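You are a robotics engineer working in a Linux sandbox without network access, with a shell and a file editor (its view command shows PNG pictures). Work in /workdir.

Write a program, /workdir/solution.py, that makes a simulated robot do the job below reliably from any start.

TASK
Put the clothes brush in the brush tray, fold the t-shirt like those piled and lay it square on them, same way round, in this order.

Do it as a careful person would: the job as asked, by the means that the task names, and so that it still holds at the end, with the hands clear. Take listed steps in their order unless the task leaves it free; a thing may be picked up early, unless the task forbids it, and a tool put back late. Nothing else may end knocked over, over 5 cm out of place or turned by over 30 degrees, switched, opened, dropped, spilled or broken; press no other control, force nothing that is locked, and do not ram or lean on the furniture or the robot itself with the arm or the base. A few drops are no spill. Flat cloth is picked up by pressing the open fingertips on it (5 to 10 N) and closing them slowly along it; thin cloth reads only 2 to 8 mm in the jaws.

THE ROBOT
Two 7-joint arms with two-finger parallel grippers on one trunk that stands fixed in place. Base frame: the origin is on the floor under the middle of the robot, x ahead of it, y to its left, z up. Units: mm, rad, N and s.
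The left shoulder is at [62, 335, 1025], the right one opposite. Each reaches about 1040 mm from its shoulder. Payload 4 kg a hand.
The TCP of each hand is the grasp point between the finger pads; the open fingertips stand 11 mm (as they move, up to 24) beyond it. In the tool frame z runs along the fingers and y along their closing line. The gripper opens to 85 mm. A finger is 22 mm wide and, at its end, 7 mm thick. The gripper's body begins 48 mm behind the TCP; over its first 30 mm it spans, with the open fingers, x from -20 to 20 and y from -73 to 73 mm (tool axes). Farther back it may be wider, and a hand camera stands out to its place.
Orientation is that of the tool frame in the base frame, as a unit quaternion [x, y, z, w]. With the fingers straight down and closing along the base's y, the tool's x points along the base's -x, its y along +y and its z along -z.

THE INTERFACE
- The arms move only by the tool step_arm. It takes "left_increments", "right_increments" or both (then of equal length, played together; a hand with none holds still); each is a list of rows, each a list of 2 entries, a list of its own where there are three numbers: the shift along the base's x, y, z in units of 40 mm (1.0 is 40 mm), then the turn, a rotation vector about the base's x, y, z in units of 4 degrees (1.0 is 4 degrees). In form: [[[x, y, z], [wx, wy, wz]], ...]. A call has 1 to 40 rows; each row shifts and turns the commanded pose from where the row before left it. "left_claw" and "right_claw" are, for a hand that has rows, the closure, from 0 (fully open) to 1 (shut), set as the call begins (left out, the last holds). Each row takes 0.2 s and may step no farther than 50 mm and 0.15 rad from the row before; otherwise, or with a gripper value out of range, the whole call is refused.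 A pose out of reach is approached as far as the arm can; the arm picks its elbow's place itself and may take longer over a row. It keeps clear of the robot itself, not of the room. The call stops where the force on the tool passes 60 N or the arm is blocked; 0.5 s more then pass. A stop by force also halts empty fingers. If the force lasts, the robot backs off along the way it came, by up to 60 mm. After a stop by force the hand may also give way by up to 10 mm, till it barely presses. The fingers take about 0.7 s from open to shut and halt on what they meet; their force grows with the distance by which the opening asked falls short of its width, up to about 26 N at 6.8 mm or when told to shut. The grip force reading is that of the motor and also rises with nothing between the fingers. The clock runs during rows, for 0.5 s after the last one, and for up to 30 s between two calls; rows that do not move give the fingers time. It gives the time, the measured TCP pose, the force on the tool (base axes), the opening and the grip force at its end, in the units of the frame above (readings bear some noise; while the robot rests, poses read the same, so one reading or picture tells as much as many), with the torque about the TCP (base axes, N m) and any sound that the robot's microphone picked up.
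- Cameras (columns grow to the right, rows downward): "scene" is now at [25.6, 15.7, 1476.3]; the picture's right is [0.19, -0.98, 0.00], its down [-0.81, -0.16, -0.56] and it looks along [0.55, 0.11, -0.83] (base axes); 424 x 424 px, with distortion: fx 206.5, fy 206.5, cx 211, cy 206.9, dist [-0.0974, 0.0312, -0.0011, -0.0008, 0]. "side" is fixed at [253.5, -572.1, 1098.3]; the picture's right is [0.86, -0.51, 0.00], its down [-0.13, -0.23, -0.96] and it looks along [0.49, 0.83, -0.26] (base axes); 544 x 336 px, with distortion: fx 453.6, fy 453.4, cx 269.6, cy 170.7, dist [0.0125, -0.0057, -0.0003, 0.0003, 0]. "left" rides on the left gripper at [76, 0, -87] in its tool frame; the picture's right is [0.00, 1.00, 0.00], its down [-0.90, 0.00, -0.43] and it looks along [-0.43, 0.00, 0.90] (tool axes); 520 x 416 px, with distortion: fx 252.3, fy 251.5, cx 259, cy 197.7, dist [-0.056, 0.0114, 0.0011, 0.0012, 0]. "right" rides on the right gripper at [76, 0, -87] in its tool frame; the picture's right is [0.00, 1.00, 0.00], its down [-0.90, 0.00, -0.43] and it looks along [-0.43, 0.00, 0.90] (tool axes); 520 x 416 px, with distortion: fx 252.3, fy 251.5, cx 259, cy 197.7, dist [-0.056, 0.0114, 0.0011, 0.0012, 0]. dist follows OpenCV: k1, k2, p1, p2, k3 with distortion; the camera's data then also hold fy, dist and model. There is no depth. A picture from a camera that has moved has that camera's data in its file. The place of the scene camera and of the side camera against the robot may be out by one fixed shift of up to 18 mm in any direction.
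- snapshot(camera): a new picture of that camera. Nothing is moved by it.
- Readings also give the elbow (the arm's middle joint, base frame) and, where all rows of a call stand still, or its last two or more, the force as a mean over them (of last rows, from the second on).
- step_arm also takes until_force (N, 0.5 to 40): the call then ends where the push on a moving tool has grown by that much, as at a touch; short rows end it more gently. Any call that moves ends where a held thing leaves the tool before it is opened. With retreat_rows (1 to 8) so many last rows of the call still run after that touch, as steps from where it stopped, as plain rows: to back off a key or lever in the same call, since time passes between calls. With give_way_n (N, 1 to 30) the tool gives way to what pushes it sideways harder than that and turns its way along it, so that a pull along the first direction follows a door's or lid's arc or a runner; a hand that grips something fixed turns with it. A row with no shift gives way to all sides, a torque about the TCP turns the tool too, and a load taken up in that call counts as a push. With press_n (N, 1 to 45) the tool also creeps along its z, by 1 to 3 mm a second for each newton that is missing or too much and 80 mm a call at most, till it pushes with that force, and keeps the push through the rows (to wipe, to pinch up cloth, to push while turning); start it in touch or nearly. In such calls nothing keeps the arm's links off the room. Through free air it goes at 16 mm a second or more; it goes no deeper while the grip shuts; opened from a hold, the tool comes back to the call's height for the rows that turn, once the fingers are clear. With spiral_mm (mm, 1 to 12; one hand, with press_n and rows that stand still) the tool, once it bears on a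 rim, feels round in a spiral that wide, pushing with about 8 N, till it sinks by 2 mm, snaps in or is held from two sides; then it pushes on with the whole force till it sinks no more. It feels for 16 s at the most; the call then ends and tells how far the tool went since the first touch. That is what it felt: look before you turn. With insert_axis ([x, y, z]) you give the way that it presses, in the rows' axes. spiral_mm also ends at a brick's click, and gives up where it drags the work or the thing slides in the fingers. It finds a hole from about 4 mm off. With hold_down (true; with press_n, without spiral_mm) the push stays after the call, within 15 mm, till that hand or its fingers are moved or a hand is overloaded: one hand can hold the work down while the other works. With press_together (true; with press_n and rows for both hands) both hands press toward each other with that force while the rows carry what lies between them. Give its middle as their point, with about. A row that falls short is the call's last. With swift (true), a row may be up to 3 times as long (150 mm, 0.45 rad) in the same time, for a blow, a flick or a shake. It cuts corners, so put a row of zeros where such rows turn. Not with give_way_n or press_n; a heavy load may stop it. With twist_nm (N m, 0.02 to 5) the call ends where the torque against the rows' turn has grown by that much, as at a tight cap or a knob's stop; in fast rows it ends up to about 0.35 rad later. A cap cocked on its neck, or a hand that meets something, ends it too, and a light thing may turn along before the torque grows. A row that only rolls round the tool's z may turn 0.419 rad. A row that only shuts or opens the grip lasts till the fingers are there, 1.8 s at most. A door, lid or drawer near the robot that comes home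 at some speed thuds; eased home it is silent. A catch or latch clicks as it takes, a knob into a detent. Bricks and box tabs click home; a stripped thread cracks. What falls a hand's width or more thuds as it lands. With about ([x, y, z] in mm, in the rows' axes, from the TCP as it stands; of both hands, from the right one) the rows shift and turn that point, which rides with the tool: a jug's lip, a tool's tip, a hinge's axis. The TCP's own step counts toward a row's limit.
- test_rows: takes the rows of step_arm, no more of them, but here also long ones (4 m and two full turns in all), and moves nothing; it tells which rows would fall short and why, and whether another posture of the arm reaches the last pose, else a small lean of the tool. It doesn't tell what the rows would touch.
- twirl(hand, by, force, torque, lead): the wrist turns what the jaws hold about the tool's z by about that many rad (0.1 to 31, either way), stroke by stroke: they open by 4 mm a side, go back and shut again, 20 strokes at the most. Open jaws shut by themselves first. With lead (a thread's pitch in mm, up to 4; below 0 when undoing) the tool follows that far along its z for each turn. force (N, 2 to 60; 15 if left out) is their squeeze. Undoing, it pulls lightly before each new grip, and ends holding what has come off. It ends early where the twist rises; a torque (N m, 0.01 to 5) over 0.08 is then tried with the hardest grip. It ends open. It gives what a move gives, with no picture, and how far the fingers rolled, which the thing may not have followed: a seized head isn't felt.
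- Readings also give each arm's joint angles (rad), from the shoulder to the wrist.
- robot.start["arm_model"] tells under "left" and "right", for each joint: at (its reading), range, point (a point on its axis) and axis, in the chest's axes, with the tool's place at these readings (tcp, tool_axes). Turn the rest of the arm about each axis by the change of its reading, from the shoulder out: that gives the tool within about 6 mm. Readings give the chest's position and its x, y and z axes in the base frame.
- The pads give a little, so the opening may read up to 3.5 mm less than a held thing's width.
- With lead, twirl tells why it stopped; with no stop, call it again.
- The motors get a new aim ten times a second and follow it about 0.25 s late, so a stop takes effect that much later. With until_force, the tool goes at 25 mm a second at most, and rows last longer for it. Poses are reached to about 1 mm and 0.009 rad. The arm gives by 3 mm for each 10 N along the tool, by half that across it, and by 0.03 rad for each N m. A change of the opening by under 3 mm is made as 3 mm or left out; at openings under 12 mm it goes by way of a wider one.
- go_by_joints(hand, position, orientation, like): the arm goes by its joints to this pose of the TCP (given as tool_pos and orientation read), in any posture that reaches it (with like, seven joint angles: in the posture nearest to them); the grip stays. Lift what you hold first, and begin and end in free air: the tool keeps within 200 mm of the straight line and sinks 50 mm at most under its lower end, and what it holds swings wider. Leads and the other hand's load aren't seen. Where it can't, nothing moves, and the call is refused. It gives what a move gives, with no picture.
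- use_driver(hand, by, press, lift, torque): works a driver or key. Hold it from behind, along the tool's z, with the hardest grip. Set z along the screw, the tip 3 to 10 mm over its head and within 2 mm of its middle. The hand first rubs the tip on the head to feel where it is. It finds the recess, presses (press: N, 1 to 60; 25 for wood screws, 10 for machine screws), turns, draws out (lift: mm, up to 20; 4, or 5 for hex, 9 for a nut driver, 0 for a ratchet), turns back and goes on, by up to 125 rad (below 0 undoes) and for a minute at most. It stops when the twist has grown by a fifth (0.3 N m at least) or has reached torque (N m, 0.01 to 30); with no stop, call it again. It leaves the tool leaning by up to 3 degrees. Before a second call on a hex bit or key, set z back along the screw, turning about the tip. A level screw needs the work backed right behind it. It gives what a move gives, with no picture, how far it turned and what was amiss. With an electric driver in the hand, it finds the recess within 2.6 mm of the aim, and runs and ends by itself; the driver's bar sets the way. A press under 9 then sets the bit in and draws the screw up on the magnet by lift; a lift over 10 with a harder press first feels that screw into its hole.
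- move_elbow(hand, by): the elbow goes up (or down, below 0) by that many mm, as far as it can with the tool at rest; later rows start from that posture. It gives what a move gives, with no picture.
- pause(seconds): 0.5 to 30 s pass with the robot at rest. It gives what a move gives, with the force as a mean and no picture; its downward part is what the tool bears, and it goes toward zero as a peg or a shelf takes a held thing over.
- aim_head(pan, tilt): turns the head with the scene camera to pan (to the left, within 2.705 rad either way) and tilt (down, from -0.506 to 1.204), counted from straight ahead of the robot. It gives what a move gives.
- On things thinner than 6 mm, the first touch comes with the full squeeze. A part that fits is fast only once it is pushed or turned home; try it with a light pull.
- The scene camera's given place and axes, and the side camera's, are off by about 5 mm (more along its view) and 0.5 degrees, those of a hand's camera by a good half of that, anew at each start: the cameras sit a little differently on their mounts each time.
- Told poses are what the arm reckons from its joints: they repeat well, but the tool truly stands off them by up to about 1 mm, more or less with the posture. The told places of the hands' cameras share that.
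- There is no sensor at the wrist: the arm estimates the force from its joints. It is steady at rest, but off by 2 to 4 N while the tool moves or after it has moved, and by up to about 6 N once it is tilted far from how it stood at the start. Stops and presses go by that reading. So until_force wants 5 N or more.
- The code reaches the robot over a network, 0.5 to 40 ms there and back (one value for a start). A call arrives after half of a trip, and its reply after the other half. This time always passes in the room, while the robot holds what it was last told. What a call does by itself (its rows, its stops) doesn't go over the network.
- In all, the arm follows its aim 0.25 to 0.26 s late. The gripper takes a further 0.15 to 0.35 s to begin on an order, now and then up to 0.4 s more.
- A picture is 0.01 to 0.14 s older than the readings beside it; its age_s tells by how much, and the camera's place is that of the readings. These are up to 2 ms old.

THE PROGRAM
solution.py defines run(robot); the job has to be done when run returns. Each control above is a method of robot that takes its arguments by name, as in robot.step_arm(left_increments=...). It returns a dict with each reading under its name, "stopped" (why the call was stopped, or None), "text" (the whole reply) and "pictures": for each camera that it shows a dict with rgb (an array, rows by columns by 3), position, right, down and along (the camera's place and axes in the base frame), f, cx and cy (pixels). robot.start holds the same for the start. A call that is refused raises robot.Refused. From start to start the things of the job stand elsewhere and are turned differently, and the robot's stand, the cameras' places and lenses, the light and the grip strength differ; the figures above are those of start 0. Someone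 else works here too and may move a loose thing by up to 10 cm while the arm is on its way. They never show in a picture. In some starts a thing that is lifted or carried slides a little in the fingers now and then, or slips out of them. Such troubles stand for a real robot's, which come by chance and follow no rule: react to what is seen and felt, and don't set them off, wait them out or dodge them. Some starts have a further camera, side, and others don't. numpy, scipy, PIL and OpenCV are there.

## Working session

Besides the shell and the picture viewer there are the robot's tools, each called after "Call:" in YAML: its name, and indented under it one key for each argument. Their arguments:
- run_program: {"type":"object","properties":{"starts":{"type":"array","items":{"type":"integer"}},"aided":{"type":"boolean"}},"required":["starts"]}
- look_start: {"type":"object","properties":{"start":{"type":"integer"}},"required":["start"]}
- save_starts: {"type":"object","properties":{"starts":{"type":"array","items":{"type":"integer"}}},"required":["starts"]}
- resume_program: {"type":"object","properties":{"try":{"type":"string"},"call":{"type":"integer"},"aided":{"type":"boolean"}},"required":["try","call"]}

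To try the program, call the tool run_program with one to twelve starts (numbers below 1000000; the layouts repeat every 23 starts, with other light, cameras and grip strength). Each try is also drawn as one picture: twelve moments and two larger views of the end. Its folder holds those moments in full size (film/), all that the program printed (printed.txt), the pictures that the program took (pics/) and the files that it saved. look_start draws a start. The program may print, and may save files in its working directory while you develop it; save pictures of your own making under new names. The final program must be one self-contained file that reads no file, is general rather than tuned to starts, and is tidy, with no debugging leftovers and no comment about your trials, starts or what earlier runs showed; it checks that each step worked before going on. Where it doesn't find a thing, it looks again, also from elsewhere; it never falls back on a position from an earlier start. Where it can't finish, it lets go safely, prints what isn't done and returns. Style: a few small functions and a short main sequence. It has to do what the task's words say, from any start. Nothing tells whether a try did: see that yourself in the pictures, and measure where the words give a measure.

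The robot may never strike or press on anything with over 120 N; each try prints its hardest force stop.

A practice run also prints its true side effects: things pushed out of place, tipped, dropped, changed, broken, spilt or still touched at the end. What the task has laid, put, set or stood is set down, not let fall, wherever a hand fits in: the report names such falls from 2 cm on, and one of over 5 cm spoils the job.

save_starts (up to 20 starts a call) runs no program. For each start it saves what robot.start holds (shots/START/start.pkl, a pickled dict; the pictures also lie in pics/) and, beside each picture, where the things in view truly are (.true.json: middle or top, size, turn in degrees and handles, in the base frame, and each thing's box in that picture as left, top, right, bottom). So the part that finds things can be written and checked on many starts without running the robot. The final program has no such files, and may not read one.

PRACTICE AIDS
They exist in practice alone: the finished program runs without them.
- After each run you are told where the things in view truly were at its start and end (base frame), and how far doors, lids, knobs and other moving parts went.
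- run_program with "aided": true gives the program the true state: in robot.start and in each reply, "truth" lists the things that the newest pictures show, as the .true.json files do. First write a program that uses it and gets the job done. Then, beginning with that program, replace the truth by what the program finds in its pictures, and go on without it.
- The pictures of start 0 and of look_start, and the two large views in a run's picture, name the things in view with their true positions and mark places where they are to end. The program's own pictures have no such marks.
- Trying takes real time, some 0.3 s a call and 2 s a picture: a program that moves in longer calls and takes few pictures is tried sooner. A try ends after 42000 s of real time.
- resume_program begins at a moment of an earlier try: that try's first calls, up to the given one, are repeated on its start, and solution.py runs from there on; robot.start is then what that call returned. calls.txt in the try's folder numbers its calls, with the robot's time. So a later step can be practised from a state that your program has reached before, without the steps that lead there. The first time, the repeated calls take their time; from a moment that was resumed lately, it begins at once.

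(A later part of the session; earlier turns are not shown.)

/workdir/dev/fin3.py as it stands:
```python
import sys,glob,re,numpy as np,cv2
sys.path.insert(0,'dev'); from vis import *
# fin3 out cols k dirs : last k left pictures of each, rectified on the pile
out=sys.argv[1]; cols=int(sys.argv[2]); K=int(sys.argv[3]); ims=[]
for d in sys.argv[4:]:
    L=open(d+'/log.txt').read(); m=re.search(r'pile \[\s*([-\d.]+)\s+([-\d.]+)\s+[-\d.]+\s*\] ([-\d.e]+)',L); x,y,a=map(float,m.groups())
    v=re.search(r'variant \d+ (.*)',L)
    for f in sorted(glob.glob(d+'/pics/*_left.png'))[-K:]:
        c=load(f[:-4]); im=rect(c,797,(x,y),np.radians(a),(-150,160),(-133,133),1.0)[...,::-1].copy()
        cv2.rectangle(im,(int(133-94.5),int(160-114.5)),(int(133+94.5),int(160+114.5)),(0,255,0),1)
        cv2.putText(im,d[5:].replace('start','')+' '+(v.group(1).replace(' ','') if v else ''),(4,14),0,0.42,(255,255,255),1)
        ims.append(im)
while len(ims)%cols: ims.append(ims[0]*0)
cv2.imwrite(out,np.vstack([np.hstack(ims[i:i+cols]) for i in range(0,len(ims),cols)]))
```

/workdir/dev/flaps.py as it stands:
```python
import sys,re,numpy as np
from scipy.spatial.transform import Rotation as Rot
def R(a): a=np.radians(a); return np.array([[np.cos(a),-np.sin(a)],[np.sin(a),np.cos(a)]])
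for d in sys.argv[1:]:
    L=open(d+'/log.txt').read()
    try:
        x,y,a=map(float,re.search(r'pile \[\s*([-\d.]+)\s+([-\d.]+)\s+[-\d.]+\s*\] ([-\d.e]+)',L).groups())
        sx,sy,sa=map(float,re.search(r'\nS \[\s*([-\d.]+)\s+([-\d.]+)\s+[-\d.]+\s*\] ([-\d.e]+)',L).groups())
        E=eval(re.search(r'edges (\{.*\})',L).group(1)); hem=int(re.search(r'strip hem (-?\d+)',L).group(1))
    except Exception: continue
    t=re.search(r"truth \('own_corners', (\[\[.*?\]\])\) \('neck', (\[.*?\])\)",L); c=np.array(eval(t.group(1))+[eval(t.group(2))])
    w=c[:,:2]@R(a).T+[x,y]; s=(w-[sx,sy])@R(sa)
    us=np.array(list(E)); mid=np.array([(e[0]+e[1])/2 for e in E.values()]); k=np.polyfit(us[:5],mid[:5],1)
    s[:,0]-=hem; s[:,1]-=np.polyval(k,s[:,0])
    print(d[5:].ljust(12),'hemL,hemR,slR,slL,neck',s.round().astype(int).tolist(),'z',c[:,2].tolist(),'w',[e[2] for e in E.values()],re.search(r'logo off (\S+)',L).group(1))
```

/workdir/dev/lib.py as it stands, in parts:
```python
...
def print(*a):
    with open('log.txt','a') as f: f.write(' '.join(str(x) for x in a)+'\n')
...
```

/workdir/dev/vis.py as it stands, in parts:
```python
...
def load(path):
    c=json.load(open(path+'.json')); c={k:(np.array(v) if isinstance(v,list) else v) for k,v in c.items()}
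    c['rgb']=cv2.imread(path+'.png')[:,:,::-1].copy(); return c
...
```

Call:
run_program:
  starts: [14,3,0,18,6,22,13,19,11,8,21,10]
  aided: true

```text
start 14: the program ran to its end; ended at 93 s after 50 calls; force stops 0; side effects: none; picture: runs/021_start14/film.png
truly, at the start (base frame, mm): clothes brush middle [688.0, -88.0, 754.0], turned 13.0 degrees; brush tray top [720.0, -232.0, 744.0], turned -34.0 degrees; orange camp t-shirt middle [760.0, 140.0, 742.0], its own corners (two of the hem, then the upper outer ends) [[531.0, 310.0, 742.0], [526.0, -23.0, 742.0], [871.0, -114.0, 743.0], [879.0, 391.0, 743.0]], the middle of its top edge [963.0, 137.0, 742.0], 100% lying open; brush tray middle [720.0, -232.0, 754.0], turned -34.0 degrees; folded camp t-shirt middle [658.0, 522.0, 771.0], turned -86.0 degrees; folded camp t-shirt middle [660.0, 517.0, 750.0], turned -88.0 degrees
truly, at the end (base frame, mm): clothes brush middle [720.0, -232.0, 758.0], turned -34.0 degrees; brush tray top [720.0, -232.0, 744.0], turned -34.0 degrees; orange camp t-shirt middle [652.0, 523.0, 796.0], its own corners (two of the hem, then the upper outer ends) [[764.0, 537.0, 796.0], [762.0, 507.0, 797.0], [673.0, 567.0, 799.0], [684.0, 469.0, 800.0]], the middle of its top edge [751.0, 552.0, 804.0], 24% lying open; folded camp t-shirt middle [658.0, 522.0, 771.0], turned -86.0 degrees; folded camp t-shirt middle [660.0, 517.0, 750.0], turned -88.0 degrees; brush tray middle [720.0, -232.0, 754.0], turned -34.0 degrees

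start 3: the program ran to its end; ended at 95 s after 50 calls; force stops 0; side effects: none; picture: runs/021_start3/film.png
truly, at the start (base frame, mm): clothes brush middle [636.0, -42.0, 754.0], turned 30.0 degrees; brush tray top [724.0, -218.0, 744.0], turned 23.0 degrees; orange camp t-shirt middle [757.0, 196.0, 742.0], its own corners (two of the hem, then the upper outer ends) [[501.0, 323.0, 742.0], [554.0, -5.0, 742.0], [910.0, -35.0, 743.0], [830.0, 463.0, 743.0]], the middle of its top edge [957.0, 228.0, 742.0], 100% lying open; brush tray middle [724.0, -218.0, 754.0], turned 23.0 degrees
truly, at the end (base frame, mm): clothes brush middle [724.0, -218.0, 758.0], turned 23.0 degrees; brush tray top [724.0, -218.0, 744.0], turned 23.0 degrees; orange camp t-shirt middle [649.0, 599.0, 796.0], its own corners (two of the hem, then the upper outer ends) [[738.0, 660.0, 796.0], [746.0, 637.0, 794.0], [654.0, 665.0, 799.0], [712.0, 585.0, 791.0]], the middle of its top edge [747.0, 631.0, 801.0], 25% lying open; folded camp t-shirt middle [650.0, 598.0, 771.0], turned -63.0 degrees; folded camp t-shirt middle [652.0, 594.0, 750.0], turned -65.0 degrees; brush tray middle [724.0, -218.0, 754.0], turned 23.0 degrees

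start 0: the program ran to its end; ended at 89 s after 50 calls; force stops 0; side effects: none; picture: runs/021_start0/film.png
truly, at the start (base frame, mm): clothes brush middle [692.0, 77.0, 754.0], turned 13.0 degrees; brush tray top [717.0, -78.0, 744.0], turned 9.0 degrees; orange camp t-shirt middle [704.0, 292.0, 742.0], its own corners (two of the hem, then the upper outer ends) [[441.0, 403.0, 742.0], [515.0, 78.0, 742.0], [872.0, 71.0, 743.0], [760.0, 563.0, 743.0]], the middle of its top edge [901.0, 337.0, 742.0], 100% lying open; folded camp t-shirt middle [538.0, 631.0, 771.0], turned -90.0 degrees; folded camp t-shirt middle [537.0, 620.0, 750.0], turned -92.0 degrees; brush tray middle [717.0, -78.0, 754.0], turned 9.0 degrees
truly, at the end (base frame, mm): clothes brush middle [718.0, -77.0, 758.0], turned 9.0 degrees; brush tray top [717.0, -78.0, 744.0], turned 9.0 degrees; orange camp t-shirt middle [533.0, 628.0, 798.0], its own corners (two of the hem, then the upper outer ends) [[643.0, 646.0, 805.0], [644.0, 635.0, 793.0], [551.0, 666.0, 804.0], [545.0, 556.0, 794.0]], the middle of its top edge [632.0, 632.0, 801.0], 23% lying open; folded camp t-shirt middle [538.0, 631.0, 771.0], turned -90.0 degrees; folded camp t-shirt middle [537.0, 620.0, 750.0], turned -92.0 degrees; brush tray middle [717.0, -78.0, 754.0], turned 9.0 degrees

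start 18: the program ran to its end; ended at 91 s after 50 calls; force stops 0; side effects: none; picture: runs/021_start18/film.png
truly, at the start (base frame, mm): clothes brush middle [625.0, -28.0, 754.0], turned -8.0 degrees; brush tray top [631.0, -175.0, 744.0], turned 39.0 degrees; orange camp t-shirt middle [767.0, 203.0, 742.0], its own corners (two of the hem, then the upper outer ends) [[536.0, 369.0, 742.0], [535.0, 36.0, 742.0], [882.0, -50.0, 743.0], [882.0, 455.0, 743.0]], the middle of its top edge [970.0, 203.0, 742.0], 100% lying open; brush tray middle [631.0, -175.0, 754.0], turned 39.0 degrees
truly, at the end (base frame, mm): clothes brush middle [630.0, -174.0, 758.0], turned 39.0 degrees; brush tray top [631.0, -175.0, 744.0], turned 39.0 degrees; orange camp t-shirt middle [689.0, 613.0, 797.0], its own corners (two of the hem, then the upper outer ends) [[794.0, 566.0, 800.0], [789.0, 552.0, 803.0], [722.0, 651.0, 795.0], [689.0, 542.0, 799.0]], the middle of its top edge [780.0, 582.0, 806.0], 24% lying open; brush tray middle [631.0, -175.0, 754.0], turned 39.0 degrees; folded camp t-shirt middle [690.0, 614.0, 771.0], turned -111.0 degrees; folded camp t-shirt middle [685.0, 611.0, 750.0], turned -114.0 degrees

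start 6: the program ran to its end; ended at 86 s after 50 calls; force stops 0; side effects: none; picture: runs/021_start6/film.png
truly, at the start (base frame, mm): clothes brush middle [628.0, -39.0, 754.0], turned 22.0 degrees; brush tray top [683.0, -145.0, 744.0], turned 5.0 degrees; orange camp t-shirt middle [735.0, 231.0, 742.0], its own corners (two of the hem, then the upper outer ends) [[471.0, 339.0, 742.0], [548.0, 15.0, 742.0], [905.0, 12.0, 743.0], [788.0, 503.0, 743.0]], the middle of its top edge [932.0, 278.0, 742.0], 100% lying open; folded camp t-shirt middle [555.0, 557.0, 771.0], turned -63.0 degrees; folded camp t-shirt middle [557.0, 555.0, 750.0], turned -66.0 degrees; brush tray middle [683.0, -145.0, 754.0], turned 5.0 degrees
truly, at the end (base frame, mm): clothes brush middle [684.0, -145.0, 758.0], turned 5.0 degrees; brush tray top [683.0, -145.0, 744.0], turned 5.0 degrees; orange camp t-shirt middle [553.0, 553.0, 794.0], its own corners (two of the hem, then the upper outer ends) [[644.0, 610.0, 793.0], [672.0, 576.0, 793.0], [557.0, 588.0, 793.0], [619.0, 514.0, 791.0]], the middle of its top edge [633.0, 618.0, 794.0], 26% lying open; brush tray middle [683.0, -145.0, 754.0], turned 5.0 degrees; folded camp t-shirt middle [555.0, 557.0, 771.0], turned -63.0 degrees; folded camp t-shirt middle [557.0, 555.0, 750.0], turned -66.0 degrees

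start 22: the program ran to its end; ended at 91 s after 50 calls; force stops 0; side effects: none; picture: runs/021_start22/film.png
truly, at the start (base frame, mm): clothes brush middle [677.0, 38.0, 754.0], turned -9.0 degrees; brush tray top [673.0, -84.0, 744.0], turned 17.0 degrees; orange camp t-shirt middle [719.0, 303.0, 742.0], its own corners (two of the hem, then the upper outer ends) [[454.0, 411.0, 742.0], [532.0, 87.0, 742.0], [889.0, 84.0, 743.0], [771.0, 575.0, 743.0]], the middle of its top edge [916.0, 350.0, 742.0], 100% lying open; brush tray middle [673.0, -84.0, 754.0], turned 17.0 degrees
truly, at the end (base frame, mm): clothes brush middle [674.0, -84.0, 758.0], turned 17.0 degrees; brush tray top [673.0, -84.0, 744.0], turned 17.0 degrees; orange camp t-shirt middle [591.0, 711.0, 797.0], its own corners (two of the hem, then the upper outer ends) [[700.0, 725.0, 808.0], [709.0, 732.0, 791.0], [600.0, 774.0, 792.0], [627.0, 654.0, 790.0]], the middle of its top edge [682.0, 740.0, 811.0], 25% lying open; brush tray middle [673.0, -84.0, 754.0], turned 17.0 degrees; folded camp t-shirt middle [591.0, 711.0, 771.0], turned -79.0 degrees; folded camp t-shirt middle [592.0, 699.0, 750.0], turned -82.0 degrees

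start 13: the program ran to its end; ended at 96 s after 50 calls; force stops 0; side effects: none; picture: runs/021_start13/film.png
truly, at the start (base frame, mm): clothes brush middle [623.0, 0.0, 754.0], turned 11.0 degrees; brush tray top [634.0, -180.0, 744.0], turned -13.0 degrees; orange camp t-shirt middle [735.0, 208.0, 742.0], its own corners (two of the hem, then the upper outer ends) [[488.0, 351.0, 742.0], [521.0, 20.0, 742.0], [874.0, -32.0, 743.0], [825.0, 470.0, 743.0]], the middle of its top edge [937.0, 228.0, 742.0], 100% lying open; brush tray middle [634.0, -180.0, 754.0], turned -13.0 degrees
truly, at the end (base frame, mm): clothes brush middle [634.0, -180.0, 758.0], turned -13.0 degrees; brush tray top [634.0, -180.0, 744.0], turned -13.0 degrees; orange camp t-shirt middle [693.0, 625.0, 796.0], its own corners (two of the hem, then the upper outer ends) [[803.0, 602.0, 803.0], [811.0, 568.0, 780.0], [714.0, 652.0, 798.0], [719.0, 559.0, 796.0]], the middle of its top edge [784.0, 647.0, 797.0], 24% lying open; brush tray middle [634.0, -180.0, 754.0], turned -13.0 degrees; folded camp t-shirt middle [689.0, 623.0, 771.0], turned -101.0 degrees; folded camp t-shirt middle [686.0, 616.0, 750.0], turned -103.0 degrees

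start 19: the program ran to its end; ended at 88 s after 50 calls; force stops 0; side effects: none; picture: runs/021_start19/film.png
truly, at the start (base frame, mm): clothes brush middle [664.0, -68.0, 754.0], turned 7.0 degrees; brush tray top [720.0, -276.0, 744.0], turned -30.0 degrees; orange camp t-shirt middle [744.0, 150.0, 742.0], its own corners (two of the hem, then the upper outer ends) [[491.0, 281.0, 742.0], [539.0, -48.0, 742.0], [894.0, -84.0, 743.0], [822.0, 416.0, 743.0]], the middle of its top edge [945.0, 179.0, 742.0], 100% lying open; brush tray middle [720.0, -276.0, 754.0], turned -30.0 degrees
truly, at the end (base frame, mm): clothes brush middle [719.0, -278.0, 758.0], turned -30.0 degrees; brush tray top [720.0, -276.0, 744.0], turned -30.0 degrees; orange camp t-shirt middle [687.0, 535.0, 797.0], its own corners (two of the hem, then the upper outer ends) [[784.0, 573.0, 792.0], [797.0, 561.0, 786.0], [690.0, 567.0, 794.0], [741.0, 493.0, 793.0]], the middle of its top edge [771.0, 584.0, 802.0], 23% lying open; folded camp t-shirt middle [682.0, 546.0, 771.0], turned -58.0 degrees; folded camp t-shirt middle [685.0, 538.0, 750.0], turned -61.0 degrees; brush tray middle [720.0, -276.0, 754.0], turned -30.0 degrees

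start 11: the program ran to its end; ended at 88 s after 50 calls; force stops 0; side effects: none; picture: runs/021_start11/film.png
truly, at the start (base frame, mm): clothes brush middle [670.0, -102.0, 754.0], turned -3.0 degrees; brush tray top [715.0, -234.0, 744.0], turned -19.0 degrees; orange camp t-shirt middle [751.0, 144.0, 742.0], its own corners (two of the hem, then the upper outer ends) [[501.0, 282.0, 742.0], [540.0, -49.0, 742.0], [895.0, -94.0, 743.0], [835.0, 408.0, 743.0]], the middle of its top edge [952.0, 167.0, 742.0], 100% lying open; brush tray middle [715.0, -234.0, 754.0], turned -19.0 degrees; folded camp t-shirt middle [630.0, 507.0, 771.0], turned -103.0 degrees; folded camp t-shirt middle [626.0, 501.0, 750.0], turned -105.0 degrees
truly, at the end (base frame, mm): clothes brush middle [716.0, -234.0, 758.0], turned -19.0 degrees; brush tray top [715.0, -234.0, 744.0], turned -19.0 degrees; orange camp t-shirt middle [632.0, 496.0, 799.0], its own corners (two of the hem, then the upper outer ends) [[717.0, 446.0, 796.0], [725.0, 399.0, 779.0], [661.0, 527.0, 796.0], [666.0, 446.0, 793.0]], the middle of its top edge [732.0, 482.0, 803.0], 24% lying open; folded camp t-shirt middle [630.0, 507.0, 771.0], turned -103.0 degrees; brush tray middle [715.0, -234.0, 754.0], turned -19.0 degrees; folded camp t-shirt middle [626.0, 501.0, 750.0], turned -105.0 degrees

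start 8: the program ran to its end; ended at 92 s after 50 calls; force stops 0; side effects: none; picture: runs/021_start8/film.png
truly, at the start (base frame, mm): clothes brush middle [602.0, -40.0, 754.0], turned 12.0 degrees; brush tray top [659.0, -199.0, 744.0], turned -20.0 degrees; orange camp t-shirt middle [733.0, 205.0, 742.0], its own corners (two of the hem, then the upper outer ends) [[489.0, 352.0, 742.0], [516.0, 20.0, 742.0], [869.0, -37.0, 743.0], [827.0, 466.0, 743.0]], the middle of its top edge [935.0, 222.0, 742.0], 100% lying open; brush tray middle [659.0, -199.0, 754.0], turned -20.0 degrees
truly, at the end (base frame, mm): clothes brush middle [659.0, -199.0, 758.0], turned -20.0 degrees; brush tray top [659.0, -199.0, 744.0], turned -20.0 degrees; orange camp t-shirt middle [676.0, 595.0, 801.0], its own corners (two of the hem, then the upper outer ends) [[783.0, 558.0, 782.0], [793.0, 537.0, 801.0], [700.0, 650.0, 789.0], [678.0, 555.0, 802.0]], the middle of its top edge [768.0, 568.0, 813.0], 22% lying open; brush tray middle [659.0, -199.0, 754.0], turned -20.0 degrees; folded camp t-shirt middle [675.0, 615.0, 771.0], turned -101.0 degrees; folded camp t-shirt middle [672.0, 606.0, 750.0], turned -103.0 degrees

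start 21: the program ran to its end; ended at 90 s after 50 calls; force stops 0; side effects: none; picture: runs/021_start21/film.png
truly, at the start (base frame, mm): clothes brush middle [676.0, -89.0, 754.0], turned -1.0 degrees; brush tray top [682.0, -225.0, 744.0], turned -5.0 degrees; orange camp t-shirt middle [746.0, 174.0, 742.0], its own corners (two of the hem, then the upper outer ends) [[490.0, 300.0, 742.0], [544.0, -28.0, 742.0], [900.0, -56.0, 743.0], [817.0, 442.0, 743.0]], the middle of its top edge [945.0, 207.0, 742.0], 100% lying open; brush tray middle [682.0, -225.0, 754.0], turned -5.0 degrees
truly, at the end (base frame, mm): clothes brush middle [683.0, -225.0, 758.0], turned -5.0 degrees; brush tray top [682.0, -225.0, 744.0], turned -5.0 degrees; orange camp t-shirt middle [703.0, 561.0, 798.0], its own corners (two of the hem, then the upper outer ends) [[809.0, 556.0, 801.0], [814.0, 538.0, 788.0], [717.0, 626.0, 790.0], [735.0, 501.0, 796.0]], the middle of its top edge [796.0, 584.0, 792.0], 23% lying open; brush tray middle [682.0, -225.0, 754.0], turned -5.0 degrees; folded camp t-shirt middle [705.0, 566.0, 771.0], turned -86.0 degrees; folded camp t-shirt middle [705.0, 552.0, 750.0], turned -89.0 degrees

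start 10: the program ran to its end; ended at 93 s after 50 calls; force stops 0; side effects: none; picture: runs/021_start10/film.png
truly, at the start (base frame, mm): clothes brush middle [693.0, 130.0, 754.0], turned -8.0 degrees; brush tray top [665.0, -57.0, 744.0], turned 47.0 degrees; orange camp t-shirt middle [731.0, 349.0, 742.0], its own corners (two of the hem, then the upper outer ends) [[475.0, 475.0, 742.0], [531.0, 147.0, 742.0], [887.0, 120.0, 743.0], [802.0, 617.0, 743.0]], the middle of its top edge [931.0, 383.0, 742.0], 100% lying open; brush tray middle [665.0, -57.0, 754.0], turned 47.0 degrees
truly, at the end (base frame, mm): clothes brush middle [666.0, -55.0, 758.0], turned 47.0 degrees; brush tray top [665.0, -57.0, 744.0], turned 47.0 degrees; orange camp t-shirt middle [564.0, 680.0, 800.0], its own corners (two of the hem, then the upper outer ends) [[679.0, 715.0, 787.0], [674.0, 689.0, 809.0], [585.0, 736.0, 793.0], [579.0, 629.0, 791.0]], the middle of its top edge [653.0, 682.0, 819.0], 22% lying open; folded camp t-shirt middle [563.0, 695.0, 771.0], turned -83.0 degrees; brush tray middle [665.0, -57.0, 754.0], turned 47.0 degrees; folded camp t-shirt middle [563.0, 684.0, 750.0], turned -86.0 degrees
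```

```bash
cd /workdir; D=$(for n in 14 3 0 18 22 13 11 8 6 19 21 10; do echo runs/021_start$n; done); python3 dev/fin3.py pics/f.png 6 2 $D; python3 dev/flaps.py $D | sed 's/hemL,hemR,slR,slL,neck//; s/ z \[[^]]*\]//'; for d in $D; do echo -n "$(grep -E "truth" $d/log.txt | tail -2 | awk '{print $(NF-1)}' | tr '\n' ' ') | "; done
```

```text
021_start14   [[5, 7], [6, -15], [346, 26], [325, -67], [430, -2]] w [161, 161, 166, 170, 169, 167, 164] -2.8
021_start3    [[11, 3], [5, -13], [348, 46], [351, -59], [430, -3]] w [165, 162, 161, 161, 159, 162, 165] -3.9
021_start0    [[5, 4], [2, -16], [342, 34], [329, -69], [429, -2]] w [166, 164, 164, 163, 162, 159, 155] 0.5
021_start18   [[5, 5], [-2, -14], [340, 46], [335, -56], [424, 5]] w [163, 162, 158, 156, 159, 161, 164] 0.3
021_start22   [[8, 6], [4, -18], [344, 53], [324, -53], [429, -5]] w [161, 162, 163, 164, 162, 163, 164] 0.2
021_start13   [[9, 2], [3, -17], [344, 3], [340, -79], [428, -6]] w [165, 164, 164, 162, 161, 160, 165] 1.3
021_start11   [[14, -1], [8, -23], [345, -5], [335, -63], [432, -13]] w [166, 166, 165, 164, 162, 163, 166] 2.8
021_start8    [[10, 22], [9, -18], [346, 42], [327, -39], [432, -2]] w [177, 176, 175, 174, 171, 165, 156] -8.4
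021_start19   [[8, -3], [4, -11], [341, 19], [329, -56], [427, -6]] w [157, 158, 160, 161, 158, 160, 157] 1.6
021_start21   [[8, 5], [6, -14], [346, 43], [334, -79], [431, -1]] w [163, 162, 163, 164, 161, 159, 159] 1.4
021_start10   [[7, 8], [3, -12], [343, 47], [327, -61], [427, -8]] w [161, 163, 170, 175, 173, 170, 173] -3.2
827.0 825.0  | 824.0 823.0  | 828.0 823.0  | 831.0 821.0  | 821.0 818.0  | 830.0 823.0  | 834.0 829.0  | 840.0 828.0  | 820.0 818.0  | 827.0 820.0  | 833.0 833.0  | 827.0 826.0  | 
```

View /workdir/pics/f.png

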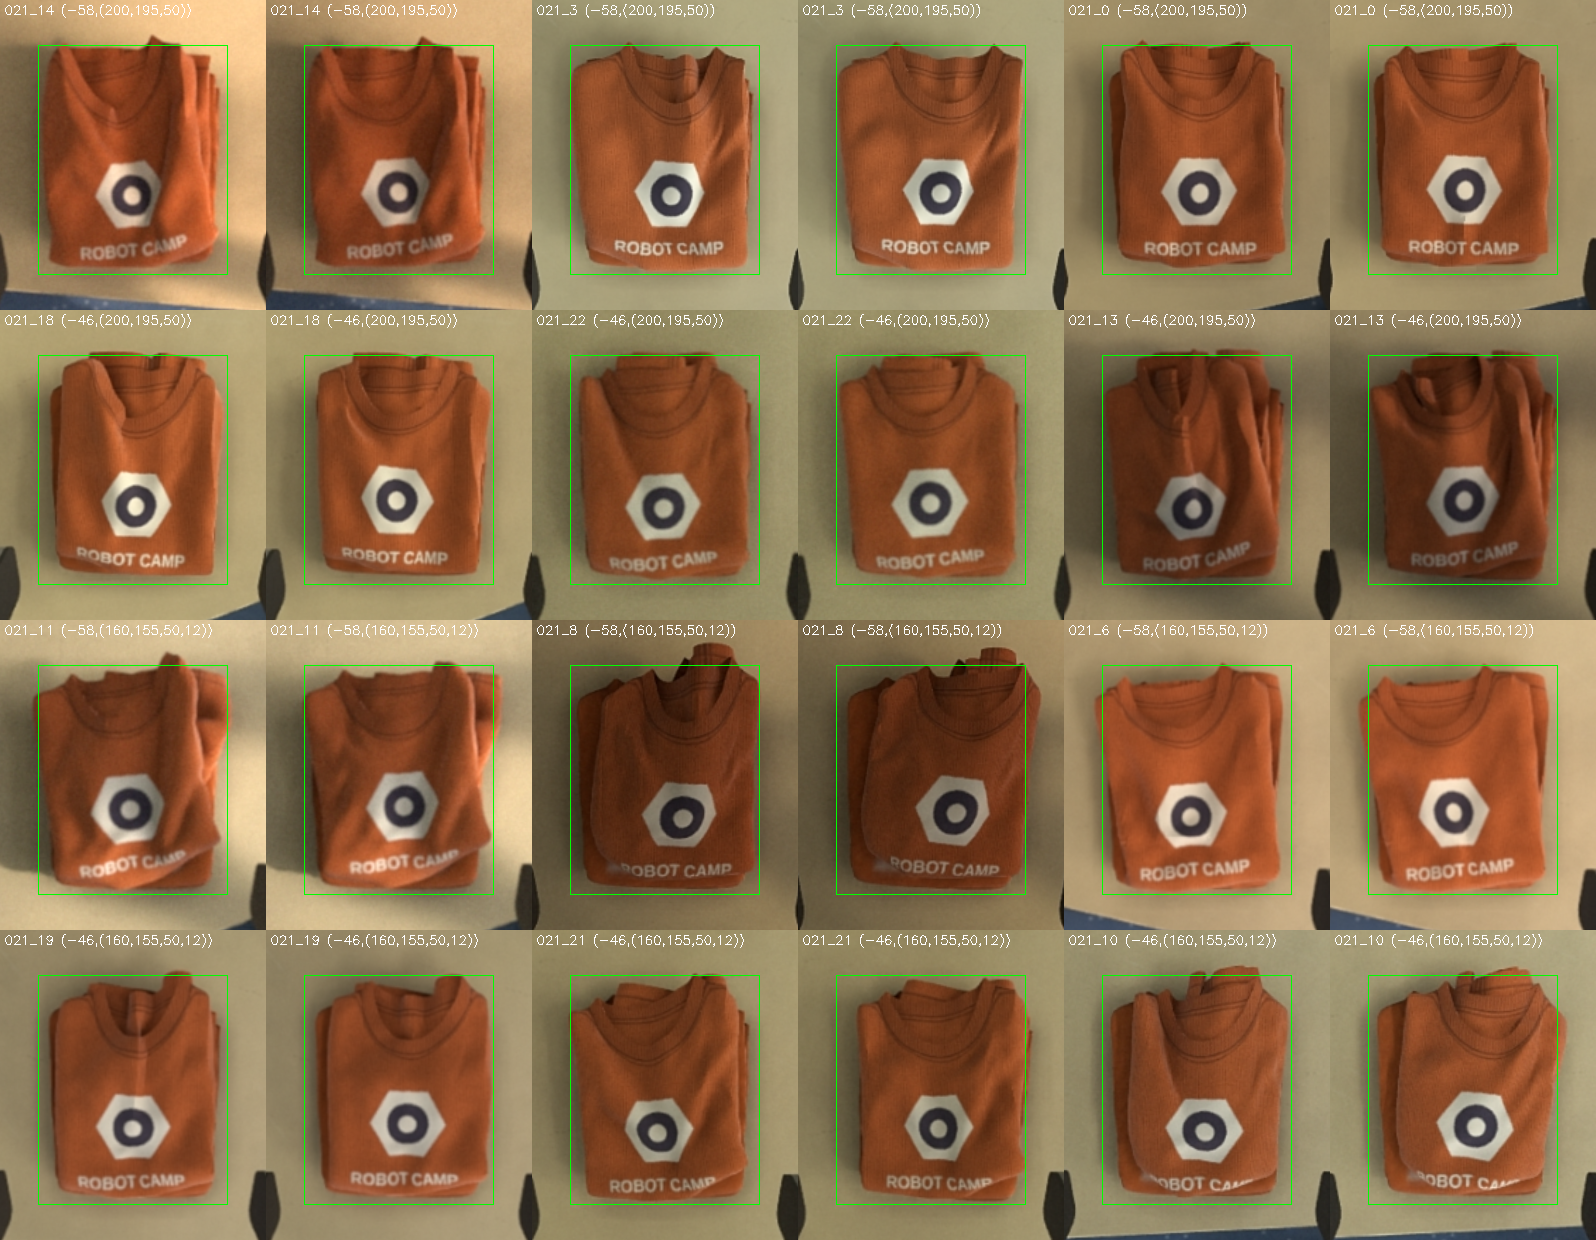

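```bash
cd /workdir; python3 - <<'EOF'
import pickle
D,TT=pickle.load(open('looks/0.pkl','rb'))
for k,v in TT.items(): print(k,v)
EOF
ls runs/021_start0/pics | tr '\n' ' '; cat dev/vis.py; cat dev/piles.py
```

```text
clothes brush {'name': 'clothes brush', 'centre': [692.0, 77.0, 754.0], 'size': [130.0, 40.0, 28.0], 'yaw': 13.0, 'tilt': 0, 'foot_top_z': [740.0, 768.0]}
brush tray {'name': 'brush tray', 'centre': [717.0, -78.0, 754.0], 'size': [180.0, 100.0, 28.0], 'yaw': 9.0, 'tilt': 0, 'foot_top_z': [740.0, 768.0]}
orange camp t-shirt {'name': 'orange camp t-shirt', 'centre': [704.0, 292.0, 742.0], 'corners': [[872.0, 71.0, 743.0], [760.0, 563.0, 743.0], [441.0, 403.0, 742.0], [515.0, 78.0, 742.0]], 'top_z': 748.0, 'own_corners': [[441.0, 403.0, 742.0], [515.0, 78.0, 742.0], [872.0, 71.0, 743.0], [760.0, 563.0, 743.0]], 'lies_open': 1.0, 'neck': [901.0, 337.0, 742.0]}
folded camp t-shirt771 {'name': 'folded camp t-shirt', 'centre': [538.0, 631.0, 771.0], 'size': [189.0, 229.0, 21.0], 'yaw': -90.0, 'tilt': 0, 'foot_top_z': [761.0, 782.0]}
folded camp t-shirt750 {'name': 'folded camp t-shirt', 'centre': [537.0, 620.0, 750.0], 'size': [189.0, 229.0, 21.0], 'yaw': -92.0, 'tilt': 0, 'foot_top_z': [738.0, 762.0]}
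000_left.json 000_left.png 000_right.json 000_right.png 000_scene.json 000_scene.png 000_side.json 000_side.png 003_left.json 003_left.png 006_right.json 006_right.png 028_left.json 028_left.png 038_right.json 038_right.png 041_right.json 041_right.png 044_right.json 044_right.png 046_right.json 046_right.png 053_right.json 053_right.png 054_left.json 054_left.png 062_right.json 062_right.png 063_left.json 063_left.png import numpy as np, cv2, json
def load(path):
    c=json.load(open(path+'.json')); c={k:(np.array(v) if isinstance(v,list) else v) for k,v in c.items()}
    c['rgb']=cv2.imread(path+'.png')[:,:,::-1].copy(); return c
def project(c,P):
    d=np.asarray(P,float)-c['position']; z=d@c['along']; x=d@c['right']/z; y=d@c['down']/z
    k1,k2,p1,p2,k3=c['dist']; r=x*x+y*y; g=1+k1*r+k2*r*r+k3*r**3
    u=c['f']*(x*g+2*p1*x*y+p2*(r+2*x*x))+c['cx']; v=c['fy']*(y*g+p1*(r+2*y*y)+2*p2*x*y)+c['cy']
    bad=(z<1)|(r>3)
    return np.stack([np.where(bad,-1e3,u),np.where(bad,-1e3,v)],-1)
def rect(c,z,o,ang,ur,vr,res=1):
    """image with u up, v left"""
    u,v=np.meshgrid(np.arange(ur[1],ur[0],-res),np.arange(vr[1],vr[0],-res),indexing='ij')
    ca,sa=np.cos(ang),np.sin(ang)
    P=np.stack([o[0]+u*ca-v*sa,o[1]+u*sa+v*ca,np.full(u.shape,z)],-1)
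    m=project(c,P).astype(np.float32)
    return cv2.remap(c['rgb'],m[...,0],m[...,1],cv2.INTER_LINEAR)
def grid(im,ur,vr,res=1,step=50):
    im=im[:,:,::-1].copy(); ov=im.copy()
    for u in range(int(np.ceil(ur[0]/step))*step,int(ur[1]),step):
        r=int((ur[1]-u)/res); cv2.line(ov,(0,r),(im.shape[1],r),(255,255,255),1); cv2.putText(im,str(u),(2,r-2),0,0.35,(0,255,255),1)
    for v in range(int(np.ceil(vr[0]/step))*step,int(vr[1]),step):
        r=int((vr[1]-v)/res); cv2.line(ov,(r,0),(r,im.shape[0]),(255,255,255),1); cv2.putText(im,str(v),(r+2,10),0,0.35,(0,255,255),1)
    return cv2.addWeighted(im,0.8,ov,0.2,0)
import sys,pickle,glob; sys.path.insert(0,'dev')
exec(open('dev/lib.py').read().replace('def print(*a)','def _print(*a)'))
def layout(n):
    D,TT=pickle.load(open(f'/workdir/looks/{n}.pkl','rb'))
    t=TT['folded camp t-shirt771']; P=Frame(t['centre'],t['yaw']+90)
    t=TT['orange camp t-shirt']; c=np.array(t['own_corners']); o=(c[0]+c[1])/2; d=np.array(t['neck'])-o
    F=Frame(o,np.degrees(np.arctan2(d[1],d[0])))
    return D,TT,F,P
NS=[n for n in range(23) if n!=15]
if __name__=='__main__':
  for n in NS:
    D,TT,F,P=layout(n)
    print(n,P.o[:2],P.yaw,'F',F.o[:2],round(F.yaw),'reach near/mid/far',[int(np.linalg.norm(P.p(u,-80,h)-SH['right'])) for u,h in((-105,55),(0,160),(115,270))],'low',int(np.linalg.norm(P.p(0,-80,60)-SH['right'])),TT['folded camp t-shirt771']['size'])
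```

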